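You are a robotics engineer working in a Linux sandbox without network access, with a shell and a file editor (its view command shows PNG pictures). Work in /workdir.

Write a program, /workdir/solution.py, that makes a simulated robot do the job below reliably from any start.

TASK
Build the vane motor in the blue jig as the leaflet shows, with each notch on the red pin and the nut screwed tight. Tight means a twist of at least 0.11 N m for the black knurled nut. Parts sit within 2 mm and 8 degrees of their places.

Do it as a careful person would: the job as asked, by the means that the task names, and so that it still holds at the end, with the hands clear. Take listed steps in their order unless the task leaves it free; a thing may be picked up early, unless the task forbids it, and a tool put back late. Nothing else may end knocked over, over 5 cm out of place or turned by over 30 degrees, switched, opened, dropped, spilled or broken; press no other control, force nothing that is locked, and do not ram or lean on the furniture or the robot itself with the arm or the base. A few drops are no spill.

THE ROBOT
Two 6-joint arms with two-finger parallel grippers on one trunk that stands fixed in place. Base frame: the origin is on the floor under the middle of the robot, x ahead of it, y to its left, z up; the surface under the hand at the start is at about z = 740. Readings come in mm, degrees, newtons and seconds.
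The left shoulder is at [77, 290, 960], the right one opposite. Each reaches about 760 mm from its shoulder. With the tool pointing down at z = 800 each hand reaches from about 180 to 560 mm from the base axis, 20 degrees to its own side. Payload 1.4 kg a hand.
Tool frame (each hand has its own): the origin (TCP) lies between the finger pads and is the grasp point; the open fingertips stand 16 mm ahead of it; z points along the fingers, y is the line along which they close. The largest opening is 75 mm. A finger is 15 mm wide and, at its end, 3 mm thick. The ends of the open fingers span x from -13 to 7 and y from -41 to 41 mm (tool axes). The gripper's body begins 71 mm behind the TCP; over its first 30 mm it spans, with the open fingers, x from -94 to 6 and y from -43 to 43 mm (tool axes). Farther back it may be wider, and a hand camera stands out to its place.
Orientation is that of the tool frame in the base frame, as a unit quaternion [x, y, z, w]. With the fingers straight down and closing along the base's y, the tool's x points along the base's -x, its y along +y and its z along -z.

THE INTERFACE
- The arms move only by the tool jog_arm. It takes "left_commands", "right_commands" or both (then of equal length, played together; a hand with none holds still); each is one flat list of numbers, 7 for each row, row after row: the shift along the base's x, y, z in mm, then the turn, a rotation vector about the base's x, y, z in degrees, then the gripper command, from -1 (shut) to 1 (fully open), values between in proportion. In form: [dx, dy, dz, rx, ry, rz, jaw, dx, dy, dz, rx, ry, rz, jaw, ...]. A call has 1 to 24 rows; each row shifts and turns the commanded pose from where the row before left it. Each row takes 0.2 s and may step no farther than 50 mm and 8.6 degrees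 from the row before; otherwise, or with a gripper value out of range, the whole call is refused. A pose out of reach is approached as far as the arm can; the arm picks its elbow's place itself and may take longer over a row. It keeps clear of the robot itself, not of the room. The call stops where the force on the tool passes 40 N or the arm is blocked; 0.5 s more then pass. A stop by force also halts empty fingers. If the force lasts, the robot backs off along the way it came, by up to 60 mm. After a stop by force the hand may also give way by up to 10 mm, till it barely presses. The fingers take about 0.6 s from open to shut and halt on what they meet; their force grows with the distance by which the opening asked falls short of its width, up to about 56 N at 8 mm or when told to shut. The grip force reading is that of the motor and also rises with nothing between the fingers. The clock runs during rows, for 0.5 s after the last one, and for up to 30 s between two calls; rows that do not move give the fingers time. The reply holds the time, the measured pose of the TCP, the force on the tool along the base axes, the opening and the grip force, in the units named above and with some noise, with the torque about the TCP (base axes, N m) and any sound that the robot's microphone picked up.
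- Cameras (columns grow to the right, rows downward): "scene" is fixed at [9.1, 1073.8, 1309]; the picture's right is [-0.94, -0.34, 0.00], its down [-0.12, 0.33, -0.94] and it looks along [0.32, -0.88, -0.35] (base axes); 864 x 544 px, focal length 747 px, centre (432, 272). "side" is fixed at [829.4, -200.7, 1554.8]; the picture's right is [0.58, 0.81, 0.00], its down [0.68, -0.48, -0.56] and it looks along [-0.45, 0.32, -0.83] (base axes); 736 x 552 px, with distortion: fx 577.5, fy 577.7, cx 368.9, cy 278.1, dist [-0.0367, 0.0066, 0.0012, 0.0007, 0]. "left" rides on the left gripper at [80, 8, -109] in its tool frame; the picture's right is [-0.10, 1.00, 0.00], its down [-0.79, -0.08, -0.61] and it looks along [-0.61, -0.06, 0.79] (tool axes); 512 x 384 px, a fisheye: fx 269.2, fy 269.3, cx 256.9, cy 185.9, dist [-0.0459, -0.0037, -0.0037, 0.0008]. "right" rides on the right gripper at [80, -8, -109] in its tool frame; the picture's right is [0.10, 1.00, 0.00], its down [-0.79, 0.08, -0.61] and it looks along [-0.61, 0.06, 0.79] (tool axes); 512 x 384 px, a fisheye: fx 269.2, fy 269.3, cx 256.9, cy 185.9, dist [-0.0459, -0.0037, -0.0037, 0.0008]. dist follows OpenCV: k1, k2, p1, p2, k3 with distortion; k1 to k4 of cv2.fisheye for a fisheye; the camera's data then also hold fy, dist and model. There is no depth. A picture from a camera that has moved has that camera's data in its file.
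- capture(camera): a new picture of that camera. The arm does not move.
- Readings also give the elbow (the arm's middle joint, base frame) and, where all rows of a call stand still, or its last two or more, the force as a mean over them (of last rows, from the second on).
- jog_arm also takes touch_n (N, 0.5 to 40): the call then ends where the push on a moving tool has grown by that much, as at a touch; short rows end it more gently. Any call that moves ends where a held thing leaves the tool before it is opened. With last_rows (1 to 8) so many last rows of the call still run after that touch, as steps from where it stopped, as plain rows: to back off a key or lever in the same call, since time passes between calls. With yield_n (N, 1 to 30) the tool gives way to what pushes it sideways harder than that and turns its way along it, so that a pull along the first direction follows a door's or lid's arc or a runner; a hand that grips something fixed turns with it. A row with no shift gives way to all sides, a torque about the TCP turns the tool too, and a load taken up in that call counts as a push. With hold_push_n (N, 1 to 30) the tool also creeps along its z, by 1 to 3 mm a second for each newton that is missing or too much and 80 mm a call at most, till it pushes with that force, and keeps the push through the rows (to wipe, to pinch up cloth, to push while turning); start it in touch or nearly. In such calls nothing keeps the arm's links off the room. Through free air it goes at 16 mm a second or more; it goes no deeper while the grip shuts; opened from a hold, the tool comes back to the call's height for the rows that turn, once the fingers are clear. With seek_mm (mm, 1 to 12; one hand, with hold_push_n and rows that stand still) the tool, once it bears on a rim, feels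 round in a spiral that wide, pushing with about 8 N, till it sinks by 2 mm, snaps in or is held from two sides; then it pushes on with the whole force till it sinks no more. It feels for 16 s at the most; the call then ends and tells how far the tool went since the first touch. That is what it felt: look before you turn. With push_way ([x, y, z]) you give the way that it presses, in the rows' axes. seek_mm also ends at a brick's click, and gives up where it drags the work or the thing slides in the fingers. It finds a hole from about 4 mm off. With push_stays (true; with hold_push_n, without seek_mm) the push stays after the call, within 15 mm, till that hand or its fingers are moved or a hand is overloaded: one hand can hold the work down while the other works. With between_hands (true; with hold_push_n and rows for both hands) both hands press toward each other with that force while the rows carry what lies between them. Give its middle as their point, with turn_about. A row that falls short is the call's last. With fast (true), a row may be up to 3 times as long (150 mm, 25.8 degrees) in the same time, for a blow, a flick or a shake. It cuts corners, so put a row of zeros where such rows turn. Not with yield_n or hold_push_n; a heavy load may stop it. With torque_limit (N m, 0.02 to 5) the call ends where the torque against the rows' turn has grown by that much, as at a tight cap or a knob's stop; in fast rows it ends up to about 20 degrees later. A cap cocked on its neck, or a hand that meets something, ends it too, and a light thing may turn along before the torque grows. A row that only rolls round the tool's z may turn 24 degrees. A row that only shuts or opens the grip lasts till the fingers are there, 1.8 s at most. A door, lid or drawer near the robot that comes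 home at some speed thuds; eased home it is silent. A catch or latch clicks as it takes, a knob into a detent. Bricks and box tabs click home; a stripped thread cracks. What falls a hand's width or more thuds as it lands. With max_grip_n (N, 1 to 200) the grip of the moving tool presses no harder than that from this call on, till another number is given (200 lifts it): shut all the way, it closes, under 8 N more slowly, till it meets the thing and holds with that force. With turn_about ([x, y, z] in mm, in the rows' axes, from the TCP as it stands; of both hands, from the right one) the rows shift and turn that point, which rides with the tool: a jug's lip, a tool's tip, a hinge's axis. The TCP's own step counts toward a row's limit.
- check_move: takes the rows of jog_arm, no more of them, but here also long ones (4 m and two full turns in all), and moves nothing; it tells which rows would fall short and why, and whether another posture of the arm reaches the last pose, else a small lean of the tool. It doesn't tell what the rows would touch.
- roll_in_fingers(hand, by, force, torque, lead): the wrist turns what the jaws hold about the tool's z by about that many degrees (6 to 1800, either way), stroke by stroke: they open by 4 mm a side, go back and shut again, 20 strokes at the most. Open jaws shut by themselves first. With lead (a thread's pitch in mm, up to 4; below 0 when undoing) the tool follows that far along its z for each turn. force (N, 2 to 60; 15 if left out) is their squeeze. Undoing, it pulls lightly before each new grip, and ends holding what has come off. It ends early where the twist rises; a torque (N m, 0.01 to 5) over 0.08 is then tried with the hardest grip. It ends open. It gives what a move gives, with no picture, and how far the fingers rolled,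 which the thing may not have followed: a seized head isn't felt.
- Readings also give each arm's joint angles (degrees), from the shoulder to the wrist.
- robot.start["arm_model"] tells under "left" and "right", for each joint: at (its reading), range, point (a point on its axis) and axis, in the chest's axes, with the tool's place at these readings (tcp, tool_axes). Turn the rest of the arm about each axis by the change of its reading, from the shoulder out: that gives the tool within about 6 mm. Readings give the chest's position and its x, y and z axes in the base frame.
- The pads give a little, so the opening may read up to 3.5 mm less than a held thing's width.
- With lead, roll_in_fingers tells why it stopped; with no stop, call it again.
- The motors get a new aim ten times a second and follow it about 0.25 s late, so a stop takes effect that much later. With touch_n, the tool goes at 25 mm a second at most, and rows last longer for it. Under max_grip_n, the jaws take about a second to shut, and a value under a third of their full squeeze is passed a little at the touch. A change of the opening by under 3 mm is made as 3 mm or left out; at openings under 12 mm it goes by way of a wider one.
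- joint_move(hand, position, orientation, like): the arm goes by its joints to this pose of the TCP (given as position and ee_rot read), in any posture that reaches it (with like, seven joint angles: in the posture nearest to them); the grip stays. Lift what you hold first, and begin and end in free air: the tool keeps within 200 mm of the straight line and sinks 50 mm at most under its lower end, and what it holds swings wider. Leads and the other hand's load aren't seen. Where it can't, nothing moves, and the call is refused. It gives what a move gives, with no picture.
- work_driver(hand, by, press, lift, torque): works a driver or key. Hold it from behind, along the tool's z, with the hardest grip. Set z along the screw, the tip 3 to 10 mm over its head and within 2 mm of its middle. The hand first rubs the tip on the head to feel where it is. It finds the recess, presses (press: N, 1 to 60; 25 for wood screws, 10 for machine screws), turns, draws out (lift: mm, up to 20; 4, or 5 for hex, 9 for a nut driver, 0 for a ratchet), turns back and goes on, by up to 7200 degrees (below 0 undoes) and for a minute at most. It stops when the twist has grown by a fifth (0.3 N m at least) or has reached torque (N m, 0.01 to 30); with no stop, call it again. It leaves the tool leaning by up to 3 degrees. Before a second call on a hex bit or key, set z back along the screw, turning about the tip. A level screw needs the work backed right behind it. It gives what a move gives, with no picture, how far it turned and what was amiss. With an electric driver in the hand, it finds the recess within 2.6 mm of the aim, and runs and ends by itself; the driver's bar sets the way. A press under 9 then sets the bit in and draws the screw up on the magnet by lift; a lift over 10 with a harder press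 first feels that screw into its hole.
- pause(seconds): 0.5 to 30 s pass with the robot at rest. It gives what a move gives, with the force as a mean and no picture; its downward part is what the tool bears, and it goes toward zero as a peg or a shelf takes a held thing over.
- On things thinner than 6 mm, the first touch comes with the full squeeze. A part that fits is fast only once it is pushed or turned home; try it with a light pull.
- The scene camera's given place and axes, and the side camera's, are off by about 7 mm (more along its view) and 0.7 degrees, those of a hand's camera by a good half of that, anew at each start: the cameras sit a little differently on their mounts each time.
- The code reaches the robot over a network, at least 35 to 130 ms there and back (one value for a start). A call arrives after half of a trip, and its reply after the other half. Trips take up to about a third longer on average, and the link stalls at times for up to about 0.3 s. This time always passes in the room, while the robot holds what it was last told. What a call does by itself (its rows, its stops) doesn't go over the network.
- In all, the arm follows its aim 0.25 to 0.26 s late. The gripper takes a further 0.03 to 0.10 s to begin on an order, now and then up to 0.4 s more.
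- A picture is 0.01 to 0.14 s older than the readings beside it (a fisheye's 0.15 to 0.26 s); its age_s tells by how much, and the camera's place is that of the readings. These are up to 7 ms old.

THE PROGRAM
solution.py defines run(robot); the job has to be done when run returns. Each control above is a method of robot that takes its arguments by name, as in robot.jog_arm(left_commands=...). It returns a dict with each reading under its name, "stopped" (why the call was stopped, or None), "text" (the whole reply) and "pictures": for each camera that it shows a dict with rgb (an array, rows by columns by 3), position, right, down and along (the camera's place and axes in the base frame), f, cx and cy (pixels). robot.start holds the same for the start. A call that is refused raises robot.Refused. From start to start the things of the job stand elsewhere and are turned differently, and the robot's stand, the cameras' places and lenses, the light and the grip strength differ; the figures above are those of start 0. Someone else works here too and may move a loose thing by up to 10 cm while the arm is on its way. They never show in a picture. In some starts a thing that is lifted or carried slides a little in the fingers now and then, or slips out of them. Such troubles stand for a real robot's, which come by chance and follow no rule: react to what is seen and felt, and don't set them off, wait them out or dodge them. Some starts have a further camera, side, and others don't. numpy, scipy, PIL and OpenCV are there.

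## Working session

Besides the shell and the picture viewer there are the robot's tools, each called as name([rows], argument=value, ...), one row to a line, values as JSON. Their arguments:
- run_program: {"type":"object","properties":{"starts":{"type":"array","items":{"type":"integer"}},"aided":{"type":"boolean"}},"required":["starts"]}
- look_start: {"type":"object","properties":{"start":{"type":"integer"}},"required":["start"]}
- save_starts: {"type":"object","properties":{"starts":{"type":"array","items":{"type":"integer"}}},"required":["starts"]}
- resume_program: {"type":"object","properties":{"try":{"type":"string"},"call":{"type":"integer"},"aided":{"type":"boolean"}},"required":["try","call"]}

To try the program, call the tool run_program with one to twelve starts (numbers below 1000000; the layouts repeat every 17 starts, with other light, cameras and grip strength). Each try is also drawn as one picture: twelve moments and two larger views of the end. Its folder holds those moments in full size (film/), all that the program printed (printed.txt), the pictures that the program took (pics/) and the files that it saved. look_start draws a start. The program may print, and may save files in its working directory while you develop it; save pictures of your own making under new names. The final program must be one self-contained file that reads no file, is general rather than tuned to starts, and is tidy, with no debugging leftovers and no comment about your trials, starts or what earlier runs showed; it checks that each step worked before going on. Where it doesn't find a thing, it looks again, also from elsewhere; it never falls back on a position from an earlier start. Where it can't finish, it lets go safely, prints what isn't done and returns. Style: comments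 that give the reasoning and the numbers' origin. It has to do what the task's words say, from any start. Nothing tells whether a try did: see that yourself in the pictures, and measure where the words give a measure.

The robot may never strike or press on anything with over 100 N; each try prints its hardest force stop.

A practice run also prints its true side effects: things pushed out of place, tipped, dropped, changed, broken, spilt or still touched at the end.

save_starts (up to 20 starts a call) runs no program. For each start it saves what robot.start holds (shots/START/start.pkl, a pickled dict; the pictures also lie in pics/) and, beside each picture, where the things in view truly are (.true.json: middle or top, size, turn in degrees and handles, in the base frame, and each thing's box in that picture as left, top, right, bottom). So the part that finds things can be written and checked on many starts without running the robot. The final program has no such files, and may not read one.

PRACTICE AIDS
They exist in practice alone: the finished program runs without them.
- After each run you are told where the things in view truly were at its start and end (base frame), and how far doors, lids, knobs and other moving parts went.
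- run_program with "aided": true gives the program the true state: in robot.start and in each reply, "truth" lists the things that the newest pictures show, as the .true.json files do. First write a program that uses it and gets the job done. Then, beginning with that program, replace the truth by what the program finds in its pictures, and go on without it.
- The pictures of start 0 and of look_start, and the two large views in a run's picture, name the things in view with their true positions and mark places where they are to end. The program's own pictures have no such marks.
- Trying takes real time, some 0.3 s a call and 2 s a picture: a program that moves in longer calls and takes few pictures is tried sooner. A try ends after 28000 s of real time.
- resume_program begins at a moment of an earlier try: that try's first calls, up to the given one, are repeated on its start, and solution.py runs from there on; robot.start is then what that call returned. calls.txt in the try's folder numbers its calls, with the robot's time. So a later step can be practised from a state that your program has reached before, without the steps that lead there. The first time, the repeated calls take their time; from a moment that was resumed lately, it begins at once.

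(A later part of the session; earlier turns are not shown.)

```bash
cd /workdir && cat src/d_bench.py src/e_plan.py
```

```text
# ---------------------------------------------------------------- finding things, and calibrating on the jig

CELL = 1.5  # of the maps of the bench
GRID = np.stack(np.meshgrid(np.arange(100, 760, CELL), np.arange(-440, 440, CELL), [0.0],
                            indexing='ij'), -1)[:, :, 0]
ON_BENCH = spread([6, 6, 2.5], [0.6, 0.6, 6])  # doubt about a thing that stands on the bench


def ring(inner, outer, length=0, yaw=0):
    """A kernel that averages over a ring, or with a length over a band round a line."""
    line = np.arange(-int((outer + length / 2) / CELL), int((outer + length / 2) / CELL) + 1) * CELL
    place = (line[:, None] + 1j * line) * np.exp(-1j * np.radians(yaw))
    distance = np.hypot(np.maximum(np.abs(place.real) - length / 2, 0), place.imag)
    kernel = (distance >= inner) & (distance <= outer)
    return np.float32(kernel / kernel.sum()), np.angle(place)


class Map:
    """A picture laid onto the level plane at some height over the bench.

    Colours are logarithms relative to the green bench's, so light and colour cast drop out.
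    """

    def __init__(self, picture, height):
        pixels = picture.project(GRID + UP * (TABLE + height))
        self.rgb = sample(picture.rgb, pixels)
        # What lies far off or at a slant is too coarse to count much.
        far = np.linalg.norm(GRID + UP * TABLE - picture.camera[:3, 3], axis=2)
        self.weight = sample(picture.free, pixels) * np.float32(np.minimum(300 / far, 1) ** 4)
        colour = np.log(self.rgb + 8)
        near = self.weight > 0.5 * self.weight.max()
        if near.any():
            green = 2 * colour[..., 1] - colour[..., 0] - colour[..., 2]
            colour -= np.median(colour[near & (green >= np.percentile(green[near], 75))], axis=0)
        self.light = colour.mean(2)
        self.warm = colour[..., 0] - colour[..., 2]
        self.red = np.float32(self.rgb[..., 0] > 1.45 * self.rgb[..., 1])
        self.white = (self.light > 0.45) * (1 - self.red)
        self.bare = np.float32((self.light < 0.45) & (np.abs(self.warm) < 0.2))
        self.edges = edge_field(self.rgb, 0.8)

    def mean(self, layer, *band):
        kernel = ring(*band)[0]
        seen = self.weight > 0
        return (cv2.filter2D(layer * seen, -1, kernel)
                / np.maximum(cv2.filter2D(np.float32(seen), -1, kernel), 0.6))

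    def circle(self, radius):
        """Near 1 at the middle of a circular edge of this radius."""
        kernel, angle = ring(radius - CELL / 2, radius + CELL / 2)
        edges = self.edges * (self.weight > 0)[..., None]
        return -(cv2.filter2D(edges[..., 0], -1, np.float32(kernel * np.cos(2 * angle)))
                 - cv2.filter2D(edges[..., 1], -1, np.float32(kernel * np.sin(2 * angle))))


# For each shape: the height of its top face, and how much each place of a map looks like it.
# The holder is a white bar with a little red on it. The rotor's slots are edges that
# run across a circle of 14 mm, and so count below zero.
LOOKS = {
    JIG: (15, lambda m: ramp(m.mean(m.warm, 50, 75) - m.mean(m.warm, 0, 40), 0.1, 1.5)),
    HOLDER: (15, lambda m: np.max([m.mean(m.white + m.red, 0, 20, 105, yaw) - m.mean(m.white, 34, 44, 105, yaw)
                                   for yaw in range(0, 180, 12)], axis=0)
             * np.interp(m.mean(m.red, 0, 62), [0, 0.006, 0.15, 0.3], [0, 1, 1, 0])),
    LOWER_PLATE: (10, lambda m: m.circle(29) * ramp(m.mean(m.warm, 17, 26), 0.1, 0.4)),
    BEARING: (8, lambda m: m.circle(14) * ramp(m.mean(m.warm, 8.5, 11.5) - m.mean(m.warm, 17, 22), 0, 0.2)
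              * ramp(m.mean(m.warm, 17, 25), 0.6, 0.3)),
    CYLINDER: (24, lambda m: (m.circle(29) + cv2.dilate(m.circle(22.4), np.ones((3, 3)))) / 2
               * ramp(m.mean(np.abs(m.warm), 17, 27), 0.5, 0.2)),
    ROTOR: (49.5, lambda m: (m.circle(19.7) - m.circle(14)) * ramp(np.abs(m.mean(m.warm, 8, 18)), 0.6, 0.3)),
    FALLEN: (22, lambda m: 1.5 * m.mean(np.linalg.norm(m.edges, axis=2), 0, 22)
             * ramp(np.abs(m.mean(m.warm, 0, 15)), 0.6, 0.3)),
    VANE: (23, lambda m: ramp(m.mean(m.red, 0, 4), 0.1, 0.5) * ramp(m.mean(m.red, 25, 35), 0.3, 0.1)),
    NUT: (16, lambda m: m.circle(13.4) * ramp(m.mean(m.light, 0, 12), 0.1, -0.4)),
    LYING: (14, lambda m: ramp(m.mean(m.light, 22, 30) - m.mean(m.light, 0, 9), 0, 1.5)),
}
LOOKS[UPPER_PLATE], LOOKS[PROPPED] = LOOKS[LOWER_PLATE], LOOKS[FALLEN]


def candidates(shape, pictures, count, taken=()):
    """The places that look most like the shape in all the pictures together."""
    height, likeness = LOOKS[shape]
    score = weight = 0
    for picture in pictures:
        view = Map(picture, height)
        like = likeness(view)
        if shape.radius < 45:  # the leaflet's drawings of parts have no bench round them
            like = like * ramp(view.mean(view.bare, 32, 48), 0.15, 0.4)
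        # The widening lets pictures agree that are a few millimetres at odds.
        score = score + cv2.dilate(np.float32(like), np.ones((3, 3))) * view.weight
        weight = weight + view.weight
    score = cv2.GaussianBlur(score / (weight + 0.3), (0, 0), 1.2)
    for thing in taken:
        if thing.frame[2, 3] < TABLE + 7:
            score[thing.shape.covers(carry(inverse(thing.frame), GRID))] = 0
    places = []
    while len(places) < count and score.max() > 0.1:
        place = GRID.reshape(-1, 3)[score.argmax()]
        places.append((score.max(), upright(*place[:2], TABLE)))
        score[np.linalg.norm(GRID - place, axis=2) < min(1.6 * shape.radius, 70)] = 0
    return places


class Calibration:
    """Works out both arms' errors, and the jig's place, from pictures of the jig and the fingers."""

    def __init__(self, arms):
        self.arms, self.jig, self.sightings = arms, None, []

    def add(self, picture, fit, of_jig):
        seen = inverse(picture.camera) @ fit.frame
        # Neighbouring samples err alike, hence 1.5 pixels where each is good to a fifth.
        noise = 1.5 ** 2 * np.linalg.inv(fit.information + np.diag(1 / spread(50, 20) ** 2))
        self.sightings.append((picture.arm, picture.joints, seen, noise, of_jig))
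        for _ in range(2 if len(self.sightings) > 12 else 4):
            self.improve()
        picture.locate()

    def improve(self):
        """One Gauss-Newton step for the errors of both arms and the jig's x, y and yaw."""
        size = len(ERROR_SIZES)
        prior = 1 / np.r_[ERROR_SIZES, ERROR_SIZES, 100, 100, 1] ** 2
        normal = np.diag(prior)
        pull = -prior * np.r_[self.arms[0].errors, self.arms[1].errors, 0, 0, 0]
        for arm, joints, seen, noise, of_jig in self.sightings:
            tool = arm.truly(joints)
            camera = tool @ arm.eye()
            thing = camera @ seen
            slopes = np.zeros((6, len(prior)))
            own = slopes[:, size * self.arms.index(arm):]
            own[:, EYE] = lever(thing[:3, 3] - camera[:3, 3]) @ np.kron(np.eye(2), tool[:3, :3])
            if of_jig:
                turns = lever(thing[:3, 3] - tool[:3, 3]) @ arm.chain(arm.true_joints(joints))[1]
                own[:, OFFSET], own[:, SAG], own[:3, BASE] = turns, turns * arm.levers(joints), np.eye(3)
                slopes[[0, 1, 5], [-3, -2, -1]] = -1
                noise = noise + np.radians(0.15) ** 2 * turns @ turns.T  # the joints' play
            error = gap(thing, self.jig if of_jig else tool)
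            weight = np.linalg.inv(noise + np.diag(spread(0.25, 0.1) ** 2))
            normal += slopes.T @ weight @ slopes
            pull += slopes.T @ weight @ error
        step = np.linalg.solve(normal, pull)
        for arm, change in zip(self.arms, (step[:size], step[size:-3])):
            arm.errors = arm.errors + change
        if self.jig is not None:
            self.jig = moved(self.jig, np.r_[step[-3:-1], 0, 0, 0, step[-1]])

    def views_of_jig(self, arm):
        return sum(seer is arm and of_jig for seer, *_, of_jig in self.sightings)

    def see_fingers(self, picture):
        """The open fingers' outline tells where the camera sits on the hand."""
        picture.locate()
        guesses = [picture.tool @ pose((x, y, 0)) for x in (-3, 0, 3) for y in (-3, 0, 3)]
        fit = best_fit(picture.fingers, guesses, picture, spread(4, 0.5), reach=6)
        if fit.support > 0.6:
            self.add(picture, fit, False)

    def find_jig(self, picture):
        """Looks for the jig anywhere in a picture. It has a support over 0.8, its drawing on the leaflet 0.5."""
        picture.locate()
        for _, place in candidates(JIG, [picture], 2):
            found = search(JIG, place, picture, 15, 2.5, range(0, 180, 5))[:2]
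            fit = best_fit(JIG, [frame @ upright(0, 0, 0, yaw) for frame in found for yaw in (0, 180)],
                           picture, spread(15, 3), reach=6)
            pin = picture.colours(carry(fit.frame, [[*RED_PIN, z] for z in range(30, 62, 4)]))
            if fit.count > 200 and fit.support > 0.7 and (pin[:, 0] > 1.15 * pin[:, 1]).mean() > 0.6:
                return upright(*fit.frame[:2, 3], TABLE, yaw_of(fit.frame))
        return None

    def see_jig(self, picture):
        """Fits the jig near its known place; an arm's first picture may have it 50 mm off."""
        picture.locate()
        if picture.shows(carry(self.jig, JIG.points)).mean() > 0.5:
            span, yaws = (14, (0,)) if self.views_of_jig(picture.arm) else (50, (-5, 0, 5))
            fit = best_fit(JIG, search(JIG, self.jig, picture, span, 2.5, yaws)[:2], picture, spread(15, 3), reach=6)
            print('   cal', picture.arm.hand, fit.count, round(fit.support, 2), report(gap(self.jig, fit.frame)))  # DEBUG
            if fit.count > 200 and fit.support > 0.6:
                self.add(picture, fit, True)


# ---------------------------------------------------------------- planning the grips

class Part:
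    """How a shape is held.

    width: across the fingers. tips: how far the fingertips stay over its foot. top: where the
    gripped wall ends. period: the turn after which it is the same again (0 if it is round).
    weight: in N, from its size and its metal. yaw: of the first grip.
    """

    def __init__(self, width, tips, top, period, weight, yaw=0):
        self.width, self.tips, self.top, self.period, self.weight, self.yaw = width, tips, top, period, weight, yaw
        self.wide, self.ajar = min(75, width + max(14, tips / 1.5)), width + 8  # the openings to take it and to let go
        self.span = self.wide if yaw else 75
        self.small = 20 < width < 30 and top < 30  # too small for its size in a picture to tell its distance


PARTS = {
    BEARING: Part(28, 3.5, 8, 0, 0.3),
    CYLINDER: Part(58, 12, 24, 360, 2),
    VANE: Part(4, 17, 23, 180, 0),
    ROTOR: Part(39.4, 35, 49.5, 90, 2.2),
    FALLEN: Part(39.4, 11, 39.4, 360, 2.2),
    PROPPED: Part(39.4, 14, 46, 360, 2.2),
    NUT: Part(26.8, 7, 16, 0, 0.4),
    LYING: Part(26.8, 6, 26.8, 360, 0.4),
    UPTURNED[NUT]: Part(26.8, 2.5, 10, 0, 0.4),
    **{plate: Part(58, 3, 10, 360, 2) for plate in PLATES},
    **{ON_RIM[plate]: Part(58, 22, 58, 360, 2) for plate in PLATES},
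    **{UPTURNED[plate]: Part(58, 3, 10, 0, 2) for plate in PLATES},
}
# Where the hand has no room across a fallen rotor, it fetches it by the body's end faces, over the shaft.
ENDWISE = Part(23.3, 30, 39.4, 360, 2.2, 90)
LEANS = (-24, -16, -8, 0, 8, 16, 24, 30, 36)  # beyond these the camera comes down among the parts
FALLEN_LEANS = (-36, -33, -30, -20, 0, 12, 24, 36)  # a swing that rights a thing has to begin far back
YAW_STEP = 6


class Seat:
    """Where a thing is to go, with some heights over that place.

    clear: its foot passes over all that is near. gate: it meets the first close fit.
    loose: it may be let go. aim: the hand makes for this; 4 mm too deep press it down with 2 N.
    play: how far it can be off at the gate, along its x and y.
    """

    def __init__(self, frame, clear=0.0, gate=0.0, loose=1.5, aim=-4.0, play=(0.6, 0.6)):
        self.frame, self.clear, self.gate, self.loose, self.aim, self.play = frame, clear, gate, loose, aim, play

    def at(self, frame):
        return Seat(frame, self.clear, self.gate, self.loose, self.aim, self.play)


class Way:
    """One move of a thing: one of its grips, and the seat, turned the way that the thing arrives."""

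    def __init__(self, thing, grips, grip, seat, cost=0.0, taking=0.0):
        self.thing, self.grips, self.grip, self.seat = thing, grips, grip, seat
        self.cost, self.taking = cost, taking  # of the whole move, and of taking the thing
        self.arm, self.hold = grips.kinds[grip[0]][0], grips.holds[grip]  # hold: the tool in the thing's frame


class Grips:
    """All the ways to hold one shape: a row for each arm and lean, a column for each yaw."""

    def __init__(self, arms, shape, part=None):
        self.shape, self.part, self.fallen = shape, part or PARTS[shape], isinstance(shape, Fallen)
        self.step = 180 if shape is VANE or shape.on_side else YAW_STEP
        # A round thing touches each finger along one upright line. A leaning finger reaches
        # lowest with its front corner, so that line is brought nearer to it. A flat vane can
        # be held by either corner, which keeps the fingers away from the rotor's shaft, and
        # so can the rotor's flat faces, which keeps them away from the robot's beam.
        flat = (3, -3, 6, -5) if shape is VANE else (1, 8, -7) if part is ENDWISE else ()
        self.kinds = [(arm, lean, across) for arm in arms for lean in (FALLEN_LEANS if self.fallen else LEANS)
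                      for across in flat or (1 + lean / 12,)]
        self.holds = np.array([[self.hold(yaw, lean, across) for yaw in range(self.part.yaw, 360, self.step)]
                               for _, lean, across in self.kinds])

    def hold(self, yaw, lean, across):
        """across: where the thing's axis crosses the fingertips' edge, along the tool's x."""
        axes = tool_axes(yaw, lean)
        x, y, z = axes @ [across, 0, 16]
        return pose([-x, -y, self.part.tips - (z if self.shape is VANE else (TIPS @ axes[2]).min())], axes)

    def costs(self, frame, rises, opening, obstacles):
        """How awkward each grip is with the thing there and at these heights over it; inf if it can't be."""
        foot = raised(frame, rises[0])
        far = np.linalg.norm(obstacles[:, :2] - foot[:2, 3], axis=1)
        above = obstacles[:, 2] - foot[2, 3] - self.part.tips + 6 * (self.shape is VANE)
        # Near the tips the fingers are slim; the hand spreads out only higher up.
        near = (above > 0.1) & (far < np.minimum(opening / 2 + 35 + 3 * above, 200))
        near = np.r_[obstacles[far < 200 if self.fallen else near], [[0, 0, 0]]]
        table = []
        for (arm, lean, across), holds in zip(self.kinds, self.holds):
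            joints, room = arm.joints_for(np.array([raised(frame, rise) @ holds for rise in rises]), self.part.span)
            elbow = np.degrees(joints[..., ELBOW])  # the straighter, the more the arm creeps and jumps
            cost = (ramp(elbow, 55, 35) + 2 * ramp(elbow, 35, 20) + ramp(room, 10, 3)).max(0)
            cost += abs(lean - 1) / 20 + 1.5 * ramp(lean, -8, -24) + 0.4 * (abs(across) > 4)
            cost += 6 * sum((np.abs(joints - aim).max(-1) < 0.25).any(0) for aim in arm.refused)
            for rise in (0, SAFE - frame[2, 3]):
                cost += 6 * arm.hidden(raised(frame, rise) @ holds, Thing(self.shape, frame))
            cost[room.min(0) < 3] = np.inf
            cost[(foot @ holds @ hand_corners(opening)[:, 4:])[:, 2].min(1) < TABLE + 6] = np.inf  # all but the tips
            for k in np.flatnonzero(np.isfinite(cost)):
                points = carry(inverse(foot @ holds[k]), near)
                clear = min(Fingers(width).clearance(points) for width in (opening, self.part.width))
                x, y, z = points.T
                in_sight = (x > 30) & (np.abs(y) < 20) & (16 - z > 1.56 * (x - 15))  # between camera and tips
                cost[k] += 3 * ramp(clear, 6, 1.5) + 4 * ramp(in_sight.sum(), 20, 80) if clear > 1.5 else np.inf
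            table.append(cost)
        return np.array(table)

    def taking(self, frame, obstacles, balked=()):
        """The costs of taking the thing; the fingers should not come down where they have failed before."""
        local = carry(inverse(frame), obstacles)
        covered = (self.shape.covers(local, -1) & (local[:, 2] > self.shape.high[2] + 3)).any()
        low = frame[2, 3] < TABLE + 10
        lowest = -self.part.tips * (low and self.part.small)  # the fingers feel for the bench beside it
        again = sum(np.abs(wrapped(heading(frame @ self.holds) - yaw, 180)) < 30 for yaw in balked)
        return self.costs(frame, (lowest, 20), self.part.wide, obstacles) + 10 * covered * low + 4 * again

    def putting(self, seat, obstacles):
        costs = self.costs(seat.frame, (max(1.5, seat.loose - 2.5), seat.clear + 6), self.part.ajar, obstacles)
        if self.shape in UPTURNED.values():  # the fingers stay level, and the second swing begins with the same grip
            costs[:, 1:] = np.inf
            if costs.min() < np.inf:
                costs += self.taking(seat.frame @ inverse(self.shape.swung), obstacles)
        return costs

    def longest_turn(self, frame, rises, opening, obstacles):
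        """The grip from which the hand can turn farthest clockwise round the thing, and how far."""
        easy = self.costs(frame, rises, opening, obstacles) < 2.5
        easy &= np.array([lean >= 0 for _, lean, _ in self.kinds])[:, None]
        runs = np.array([[np.argmin(np.roll(row[::-1], k + 1)) for k in range(len(row))] for row in easy])
        return np.unravel_index(runs.argmax(), runs.shape), (runs.max() - 1) * self.step

    def turns(self):
        """The shifts of the columns that leave the thing as it is."""
        return range(0, 360 // self.step, max(1, self.part.period // self.step))

    def best_way(self, thing, seat, taking, putting, turns):
        """The cheapest way by two tables of costs, with the seat turned by one of the given shifts."""
        total = np.array([taking + np.roll(putting, -turn, 1) for turn in turns])
        turn, kind, yaw = np.unravel_index(total.argmin(), total.shape)
        seat = seat.at(seat.frame @ upright(0, 0, 0, turns[turn] * self.step))
        return Way(thing, self, (kind, yaw), seat, total.min(), taking[kind, yaw])

    def onward(self, stopping, putting):
        """For each turn of a thing at a stop, the cost of the cheapest way on from there."""
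        putting = np.min([np.roll(putting, -turn, 1) for turn in self.turns()], axis=0)
        return [(np.roll(stopping, -turn, 1) + putting).min() for turn in range(360 // self.step)]

    def by_way_of(self, thing, stop, taking, stopping, onward):
        """The first leg of the cheapest way that sets the thing down at a stop and takes it anew.

        The second move counts as much as a cost of 3.
        """
        ways = [self.best_way(thing, stop, taking, stopping, [turn]) for turn in range(len(onward))]
        for way, cost in zip(ways, onward):
            way.cost += cost + 3
        return min(ways, key=lambda way: way.cost)
```

```bash
cd /workdir && cat src/a_geometry.py
```

```text
"""Builds the vane motor in the blue jig, part by part, as the leaflet shows.

The arms are soft and their readings are degrees off, while the parts fit
within half a millimetre. So every thing is located by fitting the edges of its
model to the hand cameras' pictures, each arm is calibrated on the fixed jig,
and the last tenths of a millimetre are left to light contact.

Lengths are in mm. Poses are 4 x 4 matrices. Angles are in radians, except for
yaws, leans and the constants, which are in degrees.
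"""
import itertools

import cv2
import numpy as np
from scipy.ndimage import uniform_filter1d
from scipy.spatial.transform import Rotation

TABLE = 740.0  # height of the bench top, as the task gives it
UP = np.array([0.0, 0.0, 1.0])


class Trouble(Exception):
    """A step did not work; the text says what was seen or felt."""


class Lost(Trouble):
    """The thing is neither in the fingers nor where it was."""


# ---------------------------------------------------------------- poses
# Most of these also take whole arrays of poses, so that many grips can be judged at once.

CROSS = np.cross(np.eye(3)[:, None], np.eye(3))


def skew(vector):
    return np.einsum('ijk,...j->...ik', CROSS, vector)


def rotation(vector):
    turn, angle = skew(vector), np.linalg.norm(vector, axis=-1)[..., None, None] / np.pi
    return np.eye(3) + np.sinc(angle) * turn + np.sinc(angle / 2) ** 2 / 2 * turn @ turn


def rotation_vector(matrix):
    sine = np.einsum('ijk,...kj->...i', CROSS, matrix) / 2
    angle = np.arctan2(np.linalg.norm(sine, axis=-1), (np.einsum('...ii', matrix) - 1) / 2)
    return sine / np.sinc(angle / np.pi)[..., None]


def squared(axes):
    """The rotation whose columns are nearest to three rounded axes."""
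    left, _, right = np.linalg.svd(np.transpose(axes))
    return left @ right


def pose(position=(0, 0, 0), axes=np.eye(3)):
    result = np.zeros(np.broadcast_shapes(np.shape(position)[:-1], axes.shape[:-2]) + (4, 4))
    result[..., :3, :3], result[..., :3, 3], result[..., 3, 3] = axes, position, 1
    return result


def upright(x, y, z, yaw=0.0):
    return pose((x, y, z), rotation(UP * np.radians(yaw)))


def tipped(height, degrees):
    """A frame at this height whose z axis is tipped toward +x."""
    return pose(UP * height, rotation([0, np.radians(degrees), 0]))


def inverse(frame):
    return np.linalg.inv(frame)


def carry(frame, points):
    return np.asarray(points) @ frame[:3, :3].T + frame[:3, 3]


def moved(frame, twist):
    """The frame shifted by twist[:3] and turned about its origin by twist[3:]."""
    return pose(frame[..., :3, 3] + twist[..., :3], rotation(twist[..., 3:]) @ frame[..., :3, :3])


def raised(frame, height):
    return pose(UP * height) @ frame


def gap(start, end):
    """The twist that moves one frame onto another."""
    turn = end[..., :3, :3] @ start[..., :3, :3].swapaxes(-1, -2)
    return np.concatenate([end[..., :3, 3] - start[..., :3, 3], rotation_vector(turn)], -1)


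def lever(offset):
    """Turns a twist about one point into the twist about a point that lies at this offset."""
    result = np.eye(6)
    result[:3, 3:] = -skew(offset)
    return result


def yaw_of(frame):
    return np.degrees(np.arctan2(frame[..., 1, 0] - frame[..., 0, 1], frame[..., 0, 0] + frame[..., 1, 1]))


def tilt_of(frame):
    return np.degrees(np.arccos(np.clip(frame[2, 2], -1, 1)))


def wrapped(degrees, period=360):
    return (degrees + period / 2) % period - period / 2


def ramp(value, low, high):
    """0 at low and beyond, 1 at high and beyond."""
    return np.clip((value - low) / (high - low), 0, 1)


def apart(first, second):
    """Level distance between two frames."""
    return np.linalg.norm(first[:2, 3] - second[:2, 3])


def hoop(radius, height, angles=range(0, 360, 10)):
    """Points on a level circle round the z axis."""
    angles = np.radians(angles)
    return np.c_[radius * np.cos(angles), radius * np.sin(angles), np.full(len(angles), height)]


def tool_axes(yaw, lean):
    """Fingers down with their wide side toward yaw, the tips swung forward by lean."""
    return rotation(UP * np.radians(yaw)) @ rotation([0, np.pi - np.radians(lean), 0])


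def heading(tool):
    """The yaw that tool_axes was given."""
    return yaw_of(tool * [-1, 1, -1, 1])


def spread(shift, turn):
    """Six standard deviations of a pose, from millimetres and degrees."""
    return np.r_[np.ones(3) * shift, np.ones(3) * np.radians(turn)]


# ---------------------------------------------------------------- models of the things

SPACING = 1.6  # between samples on an edge: 3 pixels at the fingertips


class Prism:
    """An upright column, round (size is a radius) or square-cornered (two sides)."""

    def __init__(self, size, foot, top, at=(0, 0), mode='add'):
        self.round = np.isscalar(size)
        self.half = size if self.round else np.array(size) / 2
        self.foot, self.top, self.at, self.mode = foot, top, np.array(at, float), mode

    def holds(self, points):
        x, y, z = points[:, 0] - self.at[0], points[:, 1] - self.at[1], points[:, 2]
        if self.round:
            within = x * x + y * y < self.half ** 2
        else:
            within = (np.abs(x) < self.half[0]) & (np.abs(y) < self.half[1])
        return within & (z > self.foot) & (z < self.top)

    def levels(self):
        """Heights at which upright edges are sampled; too short ones are left out."""
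        count = int((self.top - self.foot) / SPACING)
        return np.linspace(self.foot, self.top, count + 2)[1:-1] if count > 2 else []

    def edges(self):
        """Rows of a point and the normals of the two faces that meet in it."""
        if self.round:
            angles = np.linspace(0, 2 * np.pi, int(2 * np.pi * self.half / SPACING) + 4, False)
            rim = [(self.half * n, n) for n in np.c_[np.cos(angles), np.sin(angles)]]
        else:
            rim = [(self.half * (side * n + along * n[::-1]), side * n)
                   for n in np.eye(2) for side in (1, -1)
                   for along in np.linspace(-1, 1, int(2 * self.half @ n[::-1] / SPACING) + 3)[1:-1]]
        rows = [[*(xy + self.at), z, *n, 0, *UP] for z in (self.foot, self.top) for xy, n in rim]
        if not self.round:
            rows += [[*(self.half * [x, y] + self.at), z, 1, 0, 0, 0, 1, 0]
                     for x in (1, -1) for y in (1, -1) for z in self.levels()]
        return np.array(rows)


class Shape:
    """A thing made of prisms, with its foot at z = 0 and any notch toward +x."""

    posture, on_side = np.eye(4), False

    def __init__(self, name, *prisms):
        self.name, self.prisms, self.standing = name, prisms, self
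        rows = [prism.edges() for prism in prisms]
        source = np.repeat(np.arange(len(rows)), [len(row) for row in rows])
        points, first, second = np.split(np.concatenate(rows), 3, axis=1)
        self.low, self.high = points.min(0) - 0.1, points.max(0) + 0.1
        # A real edge has matter in one or three of the four quarters round it.
        quarters = sum(self.holds(points + 0.05 * (a * first + b * second)).astype(int)
                       for a in (1, -1) for b in (1, -1))
        painted = np.array([p.mode == 'paint' for p in prisms])[source] & (quarters == 2)
        real = (quarters % 2 == 1) | (painted & ~self.holds(points + 0.05 * UP))
        real &= (points[:, 2] > 0) | (name != 'holder')  # its white foot is lost in its own shadow
        self.points, self.tangents = points[real], np.cross(second, first)[real]
        self.source = source[real]
        self.radius = np.linalg.norm(self.points[:, :2], axis=1).max()
        # The outline is what shows from straight above, and so from most sides.
        self.outline = (self.tangents[:, 2] == 0) & (self.points[:, 2] > 1)
        for way in ([0.1, 0, 1], [-0.1, 0, 1], [0, 0.1, 1], [0, -0.1, 1]):
            self.outline &= ~self.hides(self.points, 1e4 * np.array(way))

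    def holds(self, points):
        result = ((points > self.low) & (points < self.high)).all(-1)
        near, solid = points[result], np.zeros(result.sum(), bool)
        for prism in self.prisms:
            if prism.mode != 'paint':
                solid[prism.holds(near)] = prism.mode == 'add'
        result[result] = solid
        return result

    def covers(self, points, margin=0.0):
        """Which points lie under or over the shape, or within the margin of that."""
        xy, result = points[..., :2], False
        for prism in self.prisms:
            if prism.mode == 'add' and prism.round:
                result |= np.linalg.norm(xy - prism.at, axis=-1) < prism.half + margin
            elif prism.mode == 'add':
                result |= (np.abs(xy - prism.at) < prism.half + margin).all(-1)
        return result

    def hides(self, points, eye):
        """Which points (in this shape's frame) it hides from the eye."""
        rays = eye - points
        rays /= np.linalg.norm(rays, axis=1)[:, None]
        steps = np.r_[0.3, 1, np.arange(2, 110, 1.7)]
        return self.holds(points[:, None] + rays[:, None] * steps[:, None]).any(1)

    def seen_from(self, eye):
        """Points, tangents and prism numbers of the edges and silhouettes in view."""
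        rows = [np.c_[self.points, self.tangents, self.source]]
        for number, prism in enumerate(self.prisms):
            if prism.round and prism.mode == 'add':
                way = eye[:2] - prism.at
                opening = np.arccos(min(1, prism.half / np.linalg.norm(way)))
                for angle in np.arctan2(way[1], way[0]) + np.array([opening, -opening]):
                    xy = prism.at + prism.half * np.array([np.cos(angle), np.sin(angle)])
                    rows += [[[*xy, z, *UP, number]] for z in prism.levels()]
        rows = np.concatenate(rows)
        rows = rows[~self.hides(rows[:, :3], eye)]
        return rows[:, :3], rows[:, 3:6], rows[:, 6]

    def profile(self, eye):
        """Points and tangents of the edges by which the shape is sought."""
        return self.points[self.outline], self.tangents[self.outline]


class Fallen(Shape):
    """A shape that is off its foot, until a swing about y makes the better shape of it.

    posture: the frame of the standing model. short: the degrees that the swing leaves it to tip
    by itself. prisms: its rough bulk.
    """

    def __init__(self, standing, posture, short, better, *prisms):
        super().__init__(standing.name, *prisms)
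        self.standing, self.posture, self.better = standing, posture, better
        self.on_side = abs(posture[2, 2]) < 0.7
        self.righted = posture @ inverse(better.posture)  # the better shape's frame in this one's
        self.swung = tipped(0, short) @ inverse(self.righted)  # this frame after the swing, over a place

    def seen_from(self, eye):
        points, tangents, source = self.standing.seen_from(carry(inverse(self.posture), eye))
        return carry(self.posture, points), tangents @ self.posture[:3, :3].T, source

    def profile(self, eye):
        return self.seen_from(eye)[:2]


# The sizes were measured by fitting these models to pictures from many sides.
RED_PIN = (27.74, 0)
JIG = Shape(
    'jig', Prism((89, 89), 0, 5.7), Prism((133, 23), 0, 4.7),
    Prism(4.15, 4.7, 7.4, (57, 0)), Prism(4.15, 4.7, 7.4, (-57, 0)), Prism(39.7, 5.7, 23.7),
    Prism(15.6, 19.5, 23.7, mode='cut'), Prism((9.5, 9.5), 8, 19.5, mode='cut'),
    Prism(2.3, 23.7, 64, RED_PIN),
    Prism(2.42, 23.7, 64, (-24.26, 20.55)), Prism(2.42, 23.7, 64, (-24.26, -20.55)))
BEARING = Shape('bearing', Prism(14, 0, 8), Prism(6.5, 0, 8, mode='cut'),
                Prism(11.8, 0, 8, mode='paint'), Prism(8.4, 0, 8, mode='paint'))
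LOWER_PLATE = Shape('lower plate', Prism(29, 0, 10), Prism(7, 0, 10, mode='cut'),
                    Prism((8, 6.1), 0, 10, (28.6, 0), 'cut'))
UPPER_PLATE = Shape('upper plate', *LOWER_PLATE.prisms, Prism(15.6, 6, 10, mode='cut'))
CYLINDER = Shape('cylinder', Prism(29, 0, 24), Prism(22.4, 0, 24, (-2, 0), 'cut'),
                 Prism((8, 6.1), 0, 24, (28.6, 0), 'cut'))
ROTOR = Shape(
    'rotor', Prism(19.7, 26.2, 49.5),
    *(Prism((14, 4.8), 26.2, 49.5, (x, 0), 'cut') for x in (16.2, -16.2)),
    *(Prism((4.8, 14), 26.2, 49.5, (0, y), 'cut') for y in (16.2, -16.2)),
    Prism(5.9, 49.5, 62.5), Prism(3.8, 62.5, 76), Prism(5.9, 12, 26.2), Prism((8, 8), 0, 12))
VANE = Shape('vane', Prism((10, 4), 0, 23))
NUT = Shape('nut', Prism(13.4, 4.6, 16), Prism(9, 0, 4.6), Prism(4, 0, 16, mode='cut'))
PLATES = (LOWER_PLATE, UPPER_PLATE)
# A toppled rotor may lie on any side, so its model is round throughout; its thread points toward +x.
FALLEN = Fallen(Shape('rotor', ROTOR.prisms[0], *ROTOR.prisms[5:8], Prism(4.8, 0, 12)),
                tipped(19.7, 90) @ pose(UP * -37.85), 0, ROTOR, Prism((23.3, 39.4), 0, 39.4), Prism((76, 12), 14, 26))
# It also balances on its body's rim and one end, 31 degrees off level; from there it is first laid level.
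PROPPED = Fallen(FALLEN.standing, tipped(22.9, 121) @ pose(UP * -37.85), 0, FALLEN,
                 Prism((40, 39.4), 0, 45.8), Prism((70, 12), 0, 45.8))
# A nut that has dropped may lie on its knurl or its face. So low over the bench the hand
# has room for a swing of 80 degrees; from there the nut tips the rest of the way.
LYING = Fallen(NUT, tipped(13.4, 90) @ pose(UP * -10.3), 10, NUT, Prism((16, 26.8), 0, 26.8))
UPTURNED = {NUT: Fallen(NUT, tipped(16, 180), 10, LYING, Prism(13.4, 0, 16))}
# A plate that has landed on the wrong face is stood on its rim, and from there laid over.
ON_RIM = {plate: Fallen(plate, tipped(29, 90) @ pose(UP * -5), 15, plate, Prism((10, 58), 0, 58)) for plate in PLATES}
UPTURNED |= {plate: Fallen(plate, tipped(10, 180), 0, ON_RIM[plate], Prism(29, 0, 10)) for plate in PLATES}
HOLDER = Shape('holder', Prism((192, 48), 0, 10.7, (29, 0)), Prism((48, 48), 0, 32.7, (101, 0)),
               Prism(6.5, 10, 32.7, (101, 0), 'cut'))
BOSS, NOTCH = 1, 2  # the numbers of those prisms in their shapes
VANE_SLOTS = (-51, -17, 17, 51)  # along the holder; each vane stands across it, 4 mm over its foot


class Thing:
    """A shape and where it is believed to be; for a vane in the holder, also its slot."""

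    def __init__(self, shape, frame, slot=None):
        self.shape, self.frame, self.slot = shape, frame, slot
        self.balked = []      # the headings of grips that have failed on it
        self.strayed = False  # once it has been lost, it may lie any way up


TIPS = np.array([[7, 0, 16], [-6, 0, 16]])  # the ends of the fingertips' edge, in the tool frame


class Fingers:
    """The gripper at one opening, in the tool frame, as measured in its own pictures."""

    DEPTHS = [-16, 0, 8, 12, 20, 35, 52]                 # behind the TCP
    THICK = [2.8, 5.6, 6.9, 7.7, 11.05, 17.2, 24.5]
    BACK = [-6, -21, -29, -33, -41, -60, -96]            # the wide side's edge
    FRONT = 7                                            # the flat side, toward the camera

    def __init__(self, opening):
        self.half = opening / 2

    def corners(self, side):
        return np.array([[x, side * (self.half + y), -depth]
                         for depth, thick, back in zip(self.DEPTHS, self.THICK, self.BACK)
                         for x, y in ((self.FRONT, 0), (self.FRONT, thick), (back, 0))])

    def clearance(self, points):
        """About how far the nearest of the points is from fingers, body, camera and its rod."""
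        x, y, depth = points[..., 0], np.abs(points[..., 1]) - self.half, -points[..., 2]
        finger = np.max([x - self.FRONT, 0.7 * (np.interp(depth, self.DEPTHS, self.BACK) - x),
                         -y, y - np.interp(depth, self.DEPTHS, self.THICK), -16 - depth], axis=0)
        body = np.max([50 - depth, x - 10, -98 - x, y + self.half - 65], axis=0)
        camera = (np.abs((points - [87, 0, -118]) @ rotation([0, -0.66, 0])) - [24, 26, 14]).max(-1)
        rod = np.max([110 - depth, x - 105, -x, y + self.half - 22], axis=0)
        return np.min([finger, body, camera, rod], axis=(0, -1))

    def seen_from(self, eye):
        """The silhouettes: the flat side's outer edge, the inner face's far edge, the tip."""
        rows = []
        for side in (1, -1):
            outer = np.arange(-14.5, 42, 1.5)
            outer = np.c_[0 * outer + self.FRONT,
                          side * (self.half + np.interp(outer, self.DEPTHS, self.THICK)), -outer]
            inner = np.linspace([-12, side * (self.half + 0.7), 11], [-40, side * (self.half + 0.7), -30], 25)
            tip = np.linspace([7, side * (self.half + 1.2), 16], [7, side * (self.half + 1.8), 16], 8)
            rows += [np.c_[line, np.gradient(line, axis=0)] for line in (outer, inner, tip)]
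        rows = np.concatenate(rows)
        return rows[:, :3], rows[:, 3:] / np.linalg.norm(rows[:, 3:], axis=1)[:, None], 0 * rows[:, 0]
```

```bash
cd /workdir && cat src/c_arm.py
```

```text
# ---------------------------------------------------------------- the arms

JOINTS = [0, 1, 3, 4, 5, 6]  # of the seven that the robot lists, one is fixed
SHOULDER, ELBOW, WRIST = 1, 2, [3, 4, 5]
# How far friction lets each joint trail its aim, measured by small steps; each arm refines it.
TRAIL = np.radians([0.25, 0.75, 0.6, 0.45, 0.5, 0.35])
# A pulse of one row moves a wrist joint once it passes the trail, then by 1 / 2.3 of the rest.
PULSE_GAIN = 2.3
STIFFNESS = np.array([80, 80, 80, 40, 10, 10]) * 1000.0  # N mm per radian, from the force readings
SAFE = TABLE + 100  # the tallest thing, the finished motor, stands 88 mm high
# The robot lets no corner of the fingers, the gripper or the camera come nearer
# than x = 160 under z = 860, where its own beam is, nor within 70 mm of the
# axis of the arm's own shoulder (found with check_move).
BEAM_X, BEAM_Z, MAST = 160 + 6, 860 + 8, 70 + 25
# An arm's unknown errors, in this order, and how large each tends to be.
OFFSET, SAG, BASE, EYE = slice(0, 6), slice(6, 12), slice(12, 15), slice(15, 21)
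ERROR_SIZES = np.r_[np.radians([2.5] * 6), np.radians([0.01, 0.3, 0.3, 0.6, 0.6, 0.01]) / 100,
                    [8, 5, 5], spread(4, 0.4)]


def hand_corners(opening):
    """The corners of fingers, body and camera in the tool frame, as columns; the four of the tips come first."""
    fingers = [(x, opening / 2 + y, z) for x, y, z in (
        (7, 4, 16), (-6, 4, 16), (7, 18, -35), (-60, 18, -35), (10, 27, -50), (-98, 27, -50))]
    fixed = [(-96, 43, -88), (104, 18, -118), (95, 18, -97)]
    return np.array([[x, side * y, z, 1] for x, y, z in fingers + fixed for side in (1, -1)]).T


class Kinematics:
    """Where one arm's tool is for given joint readings, as the motors have it and in truth."""

    def __init__(self, start, hand):
        self.hand, self.side = hand, 1 if hand == 'left' else -1
        model, camera = start['arm_model'][hand], start['pictures'][hand]
        chest = pose(start['chest position'], squared(start['chest axes']))
        self.zero = np.radians(model['at'])[JOINTS]
        self.limits = np.radians(model['range'])[JOINTS].T
        self.pivots = carry(chest, model['point'])[JOINTS]
        axes = np.array(model['axis'])[JOINTS] @ chest[:3, :3].T
        self.axes = axes / np.linalg.norm(axes, axis=1)[:, None]
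        self.home = chest @ pose(model['tcp'], squared(model['tool_axes']))
        self.mount = inverse(self.home) @ pose(
            camera['position'], squared([camera['right'], camera['down'], camera['along']]))
        self.errors = np.zeros(len(ERROR_SIZES))
        self.bend = 29  # the least for the elbow: a straighter arm creeps, and reads forces that are not there
        self.span = 75  # the opening that its moves leave room for

    def chain(self, joints):
        """The tool's pose by the model, and its twist for a unit turn of each joint."""
        turns, pivots = rotation(self.axes * (joints - self.zero)[..., None]), self.pivots[..., None]
        links = pose((pivots - turns @ pivots)[..., 0], turns)
        frames = np.stack(list(itertools.accumulate(np.moveaxis(links, -3, 0), np.matmul)), -3)
        tool = frames[..., -1, :, :] @ self.home
        axes = frames[..., :3, :3] @ self.axes[..., None]
        arms = (frames[..., :3, :3] @ pivots)[..., 0] + frames[..., :3, 3] - tool[..., None, :3, 3]
        return tool, np.concatenate([skew(arms) @ axes, axes], -2)[..., 0].swapaxes(-1, -2)

    def solve(self, frame, joints):
        """Joint angles for a pose, starting from the given ones, and whether they reach it."""
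        weight = np.array([1, 1, 1, 200, 200, 200])
        for _ in range(16):
            tool, slopes = self.chain(joints)
            error, slopes = (gap(tool, frame) * weight)[..., None], slopes.swapaxes(-1, -2) * weight
            size = np.linalg.norm(error, axis=-2, keepdims=True)
            if size.max() < 0.02:
                break
            normal = slopes @ slopes.swapaxes(-1, -2) + np.eye(6) * np.minimum(100, 5 * size)
            step = np.linalg.solve(normal, slopes @ error)[..., 0]
            step *= 0.6 / np.maximum(0.6, np.abs(step).max(-1, keepdims=True))
            joints = np.clip(joints + step, *self.limits)
        return joints, size[..., 0, 0] < 0.02

    def levers(self, joints):
        """The lever of the hand's weight about each joint; the weight sits 100 mm behind the TCP."""
        tool, slopes = self.chain(joints)
        return -(slopes[..., :3, :] + 100 * skew(tool[..., :3, 2]) @ slopes[..., 3:, :])[..., 2, :]

    def true_joints(self, joints):
        joints = joints + self.errors[OFFSET]
        return joints + self.errors[SAG] * self.levers(joints)

    def truly(self, joints):
        return pose(self.errors[BASE]) @ self.chain(self.true_joints(joints))[0]

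    def eye(self):
        """The camera in the tool frame."""
        return moved(self.mount, self.errors[EYE])

    def joints_for(self, frames, span=None):
        """The readings at which the tool is truly at these poses, and the degrees left to any limit.

        Those are -inf where a pose is out of reach.
        """
        way = frames[..., :2, 3] - self.pivots[0, :2]
        azimuth = np.degrees(np.arctan2(way[..., 1], way[..., 0]))
        roll = wrapped(heading(frames) - azimuth)
        guess = np.stack(np.broadcast_arrays(-self.side * azimuth, 40, 75, 60, 90, self.side * roll), -1)
        joints, reached = self.solve(pose(-self.errors[BASE]) @ frames, np.radians(guess))
        joints = joints - self.errors[SAG] * self.levers(joints) - self.errors[OFFSET]
        low = np.maximum(self.limits[0], np.radians([-180, -180, self.bend, -180, 0, -180]))
        room = np.degrees(np.minimum(joints - low, self.limits[1] - joints).min(-1))
        x, y, z, _ = np.moveaxis(self.chain(joints)[0] @ hand_corners(span or self.span), -2, 0)
        clear = ((x > BEAM_X) | (z > BEAM_Z)) & (np.hypot(x - self.pivots[0, 0], y - self.pivots[0, 1]) > MAST)
        return joints, np.where(reached & clear.all(-1), room, -np.inf)

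    def hidden(self, frames, thing):
        """The share of a thing's top that the beam's edge (x = 157, z = 850 in pictures) hides from the camera."""
        x, _, z = np.moveaxis((frames @ self.mount)[..., :3, 3], -1, 0)
        middle, radius = carry(thing.frame, UP * thing.shape.high[2]), thing.shape.radius + 5
        shadow = 157 + (157 - x) * (850 - middle[2]) / np.maximum(z - 850, 1)
        return ramp(shadow, middle[0] - radius, middle[0] + radius)

    def reaching(self, frame):
        """The readings for a pose; if it is too far the wrist leans in, if too near the hand moves out."""
        joints, room = self.joints_for(frame)
        if room > 1:
            return joints
        way = np.r_[frame[:2, 3] - self.pivots[0, :2], 0]
        axis = np.cross(way, UP) / np.linalg.norm(way)
        changes = [change for size in np.r_[0.5:6:0.5, 6:45:3] for change in (
            np.r_[0, 0, 0, np.radians(size) * axis], [2 * size, 0, 0, 0, 0, 0],
            np.r_[0, 0, 0, np.radians(size) * UP], np.r_[0, 0, 0, np.radians(-size) * UP])]
        joints, room = self.joints_for(moved(frame, np.array(changes)))
        if room.max() <= 1:
            raise Trouble(f'the {self.hand} arm cannot reach {frame[:3, 3].round()}')
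        return joints[np.argmax(room > 1)]

    def straight(self, start, goal):
        """Joint waypoints, 20 mm apart, of the straight way between two poses."""
        twist = gap(start, goal)
        count = int(np.linalg.norm(twist[:3]) / 20) + 1
        return [self.reaching(moved(start, twist * (k + 1) / count)) for k in range(count)]


class Arm(Kinematics):
    """Moves one arm. Every move is laid out in joint angles, because friction acts joint by joint."""

    def __init__(self, robot, hand):
        super().__init__(robot.start, hand)
        self.robot, self.rows = robot, []
        self.aim, self.jaw, self.load = self.zero.copy(), 1.0, 0.0
        self.bias, self.trail = np.zeros(6), TRAIL.copy()  # bias: against unmodelled weight
        self.breakaway = TRAIL[WRIST]
        self.adrift = False  # after a stop, until the robot's command is known again
        self.refused = []    # joint aims that the robot would not go to
        self.note(robot.start)

    def note(self, reply):
        """Keeps the readings of a reply: the angles, good to 0.06 degrees, refined by the pose."""
        self.reply = reply
        listed = np.radians(reply[self.hand + '_joint angles'])[JOINTS]
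        read = pose(reply[self.hand + '_position'], Rotation.from_quat(reply[self.hand + '_ee_rot']).as_matrix())
        tool, slopes = self.chain(listed)
        weight = np.radians(0.06) / spread(0.15, 0.06)
        error, slopes = gap(tool, read) * weight, slopes * weight[:, None]
        self.joints = listed + np.linalg.solve(slopes.T @ slopes + np.eye(6), slopes.T @ error)
        self.opening = reply[self.hand + '_grip_width']

    def tool(self):
        return self.truly(self.joints)

    def slopes_at(self, point):
        """The twist of a point of the tool for a unit turn of each joint."""
        tool, slopes = self.chain(self.true_joints(self.joints))
        return lever(tool[:3, :3] @ point) @ slopes

    def resting(self, joints):
        """The aims that hold the joints there, midway in their friction, with the load in the hand."""
        return joints + self.bias + self.load * self.chain(joints)[1][..., 2, :] / STIFFNESS

    def queue(self, aims):
        """Adds rows that take the command through these joint aims; a step over the limits is split."""
        for aim in np.clip(aims, *self.limits):
            whole = gap(self.chain(self.aim)[0], self.chain(aim)[0])
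            count = int(max(np.linalg.norm(whole[:3]) / 48, np.degrees(np.linalg.norm(whole[3:])) / 8.3)) + 1
            frames = self.chain(np.linspace(self.aim, aim, count + 1))[0]
            self.rows += [[*step[:3], *np.degrees(step[3:]), self.jaw]
                          for step in gap(frames[:-1], frames[1:]).round(9)]
            self.aim = aim

    def order(self, control, **arguments):
        """Calls one of the robot's controls; returns why it fell short, if it did."""
        try:
            self.note(control(**arguments))
            why = self.reply['stopped'] or 'out of reach' * ('out of reach' in self.reply['text'])
        except self.robot.Refused as refusal:
            why = str(refusal)
        if why:
            if 'torque' not in why: print('!! STOP call', LOG.base + len(LOG.log), why[:70], [line[:150] for line in self.reply['text'].split('\n') if 'out of reach' in line])  # DEBUG
            self.refused += [self.aim] * (why == 'out of reach')
            self.aim, self.adrift = self.joints.copy(), True
        return why

    def play(self, **options):
        """Sends the queued rows. A stop is trouble, except that under a torque limit it is returned."""
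        rows, self.rows, why = self.rows, [], ''
        while rows and not why:
            commands = {self.hand + '_commands': np.ravel(rows[:24]).tolist()}
            rows, why = rows[24:], self.order(self.robot.jog_arm, **commands, **options)
        if why and 'torque_limit' in options:
            return why
        if self.adrift:
            self.regain()
        if why:
            raise (Lost if 'left the tool' in why else Trouble)(f'the {self.hand} arm fell short: {why}')
        return ''

    def regain(self):
        """After a stop the robot's command is unknown; a joint move to the present pose sets it anew."""
        self.aim, self.adrift = self.joints.copy(), False
        self.order(self.robot.joint_move, hand=self.hand, position=self.reply[self.hand + '_position'],
                   orientation=self.reply[self.hand + '_ee_rot'], like=self.reply[self.hand + '_joint angles'])

    def glide(self, path, speed):
        """Queues a ride through joint aims at up to speed (mm/s; 4 mm count as a degree of the tool).

        It always ends at 30 mm/s, so that the joints always trail alike when they stop.
        """
        path = np.array([self.aim, *path])
        twists = (self.chain((path[1:] + path[:-1]) / 2)[1] @ np.diff(path, axis=0)[..., None])[..., 0]
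        shifts, turns = np.linalg.norm(twists.reshape(-1, 2, 3), axis=2).T
        marks = np.r_[0, np.cumsum(np.maximum(shifts, 4 * np.degrees(turns)) + 1e-3)]
        for count in itertools.count(1):
            row = np.arange(count)
            pace = np.minimum(np.minimum(12 + 10 * row, 6 + 7 * row[::-1]), 0.2 * speed)
            if pace.sum() >= marks[-1]:
                break
        at = np.cumsum(pace) / pace.sum() * marks[-1]
        self.queue(np.stack([np.interp(at, marks, column) for column in path.T], 1))

    def follow(self, path, speed=160, free=True, **options):
        """Goes through joint waypoints, each aim leading by what its joint trails.

        free: nothing is touched, so a joint that was running at the end shows by its miss
        how far off its lead is.
        """
        path = np.array([self.joints, *path])
        steps = np.diff(path, axis=0)
        lead = self.trail * np.tanh(3 * steps / self.trail)
        self.queue([self.resting(path[0]) + lead[0]])
        self.glide(self.resting(path[1:]) + lead, speed)
        self.queue([self.aim] * 2)
        stop = self.play(**options)
        if free and np.linalg.norm(gap(self.truly(path[-1]), self.tool())[:3]) > 12:  # far more than friction explains
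            print('!! adrift', LOG.base + len(LOG.log), report(gap(self.truly(path[-1]), self.tool())), np.degrees(self.joints).round())  # DEBUG
            return self.regain()
        miss = np.clip(path[-1] - self.joints, -0.01, 0.01) * (free & (np.abs(steps[-1]) > 1.2 * self.trail))
        self.bias += 0.2 * miss
        self.trail = np.clip(self.trail + 0.2 * miss * np.sign(steps[-1]), 0.5 * TRAIL, 2 * TRAIL)
        if np.abs(self.bias).max() > np.radians(1):  # more than weight explains: the command is not as reckoned
            print('!! bias', LOG.base + len(LOG.log), np.degrees(self.bias).round(1))  # DEBUG
            self.bias = np.zeros(6)
            self.regain()
        LOG.notes.append(('follow', len(LOG.log), steps[-1], path[-1] - self.joints, self.bias.copy(), self.trail.copy(), free, self.load))  # DEBUG
        return stop

    def line(self, goal, speed=80, free=True):
        """Moves the tool straight to a pose."""
        self.follow(self.straight(self.tool(), goal), speed, free)

    def drop_in(self, goal):
        """Comes down onto a pose anew from 10 mm above: a short, direct move would end in a jump."""
        for rise in (10, 0):
            self.follow([self.reaching(raised(goal, rise))], 60)

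    def touch_down(self, goal):
        """Goes down to a pose and beyond, and tells whether something stopped the tool.

        A free move ends at most 4 mm high. The last aim, 14 mm beyond, presses with 6 N.
        """
        for depth in (8, 14):
            self.line(raised(goal, -depth), 30, False)
            if self.tool()[2, 3] > goal[2, 3] - depth + 4.5:
                return True
        return False

    def travel(self, goal, hang=0.0):
        """Goes up to the safe height, across by the joints and down. hang: of a load, under the tips."""
        level = SAFE + 18 + hang
        start = self.tool()
        if apart(start, goal) < 20 and np.linalg.norm(gap(start, goal)[3:]) < 0.15:
            return self.line(goal, 120)
        over = raised(goal, max(0, level - goal[2, 3]))
        path = self.straight(start, raised(start, max(0, level - start[2, 3])))
        for joints in np.linspace(path[-1], self.reaching(over), 9)[1:]:
            between = self.truly(joints)
            path.append(self.reaching(raised(between, max(0, level - between[2, 3]))))
        self.follow(path + self.straight(over, goal) * int(over[2, 3] > goal[2, 3]))

    def peck(self, goal, point, depth, lift):
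        """Brings a point of the tool down onto its goal, aiming depth (mm) beyond it.

        Friction makes a slow push end in a jump of millimetres, but a short pulse moves a
        wrist joint by tenths. So the wrist aims the point (after a lift, if it rests on something)
        and then the shoulder alone comes down. Each millimetre of depth presses with 0.4 N.
        """
        slopes, used = self.slopes_at(point), [SHOULDER, *WRIST]
        error = gap(self.tool() @ pose(point), goal @ pose(point))
        step, start = np.zeros(6), self.joints
        step[used] = np.linalg.solve(slopes[[0, 1, 2, 5]][:, used], error[[0, 1, 2, 5]])
        taps = np.clip(step[WRIST], -0.025, 0.025)
        down = np.eye(6)[SHOULDER] * -np.sign(slopes[2, SHOULDER])
        high = self.resting(start) - lift * down * (self.trail + np.radians(0.8))
        self.queue([high] * (2 if lift else 1))
        high[WRIST] += taps
        pulse = high.copy()
        pulse[WRIST] += self.breakaway * np.tanh(taps / 0.0007) + (PULSE_GAIN - 1) * taps
        low = high.copy()
        low[SHOULDER] = (self.resting(start) + step + down * (self.trail + depth / abs(slopes[2, SHOULDER])))[SHOULDER]
        self.queue([pulse, high, (high + low) / 2, low, low, low])
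        self.play()
        # What a tap fell short by shows how much of the pulse went into breaking away.
        short = (taps - (self.joints - start)[WRIST]) * np.sign(taps) * (np.abs(taps) > 0.001)
        self.breakaway = np.clip(self.breakaway + np.clip(0.7 * short, -0.003, 0.003), 0.002, 0.03)
        LOG.notes.append(('peck', len(LOG.log), step, self.joints - start, self.breakaway.copy()))  # DEBUG

    def set_jaw(self, opening):
        """Sets the opening for the next rows; the 75 mm span the command's range in proportion."""
        self.jaw = opening / 37.5 - 1

    def grip(self, opening):
        """Queues taking the strain off the joints, so that nothing jumps, and then moving the fingers."""
        self.queue([self.resting(self.joints)])
        self.set_jaw(opening)
        self.queue([self.aim] * 2)

    def capture(self):
        return Picture(self, self.robot.capture(camera=self.hand)['pictures'][self.hand])

    def look(self):
        """A picture taken at rest. A stretched arm creeps on for a while, and its pictures lag by degrees."""
        picture = self.capture()
        for _ in range(4 if np.degrees(self.joints[ELBOW]) < 50 else 0):
            if self.order(self.robot.pause, seconds=0.5):
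                self.regain()
            earlier, picture = picture, self.capture()
            if (drift := picture.drift(earlier)) > 0.3: print('   drift', round(drift, 1), round(np.degrees(self.joints[ELBOW])))  # DEBUG
            if picture.drift(earlier) < 0.5:
                break
        return picture
```

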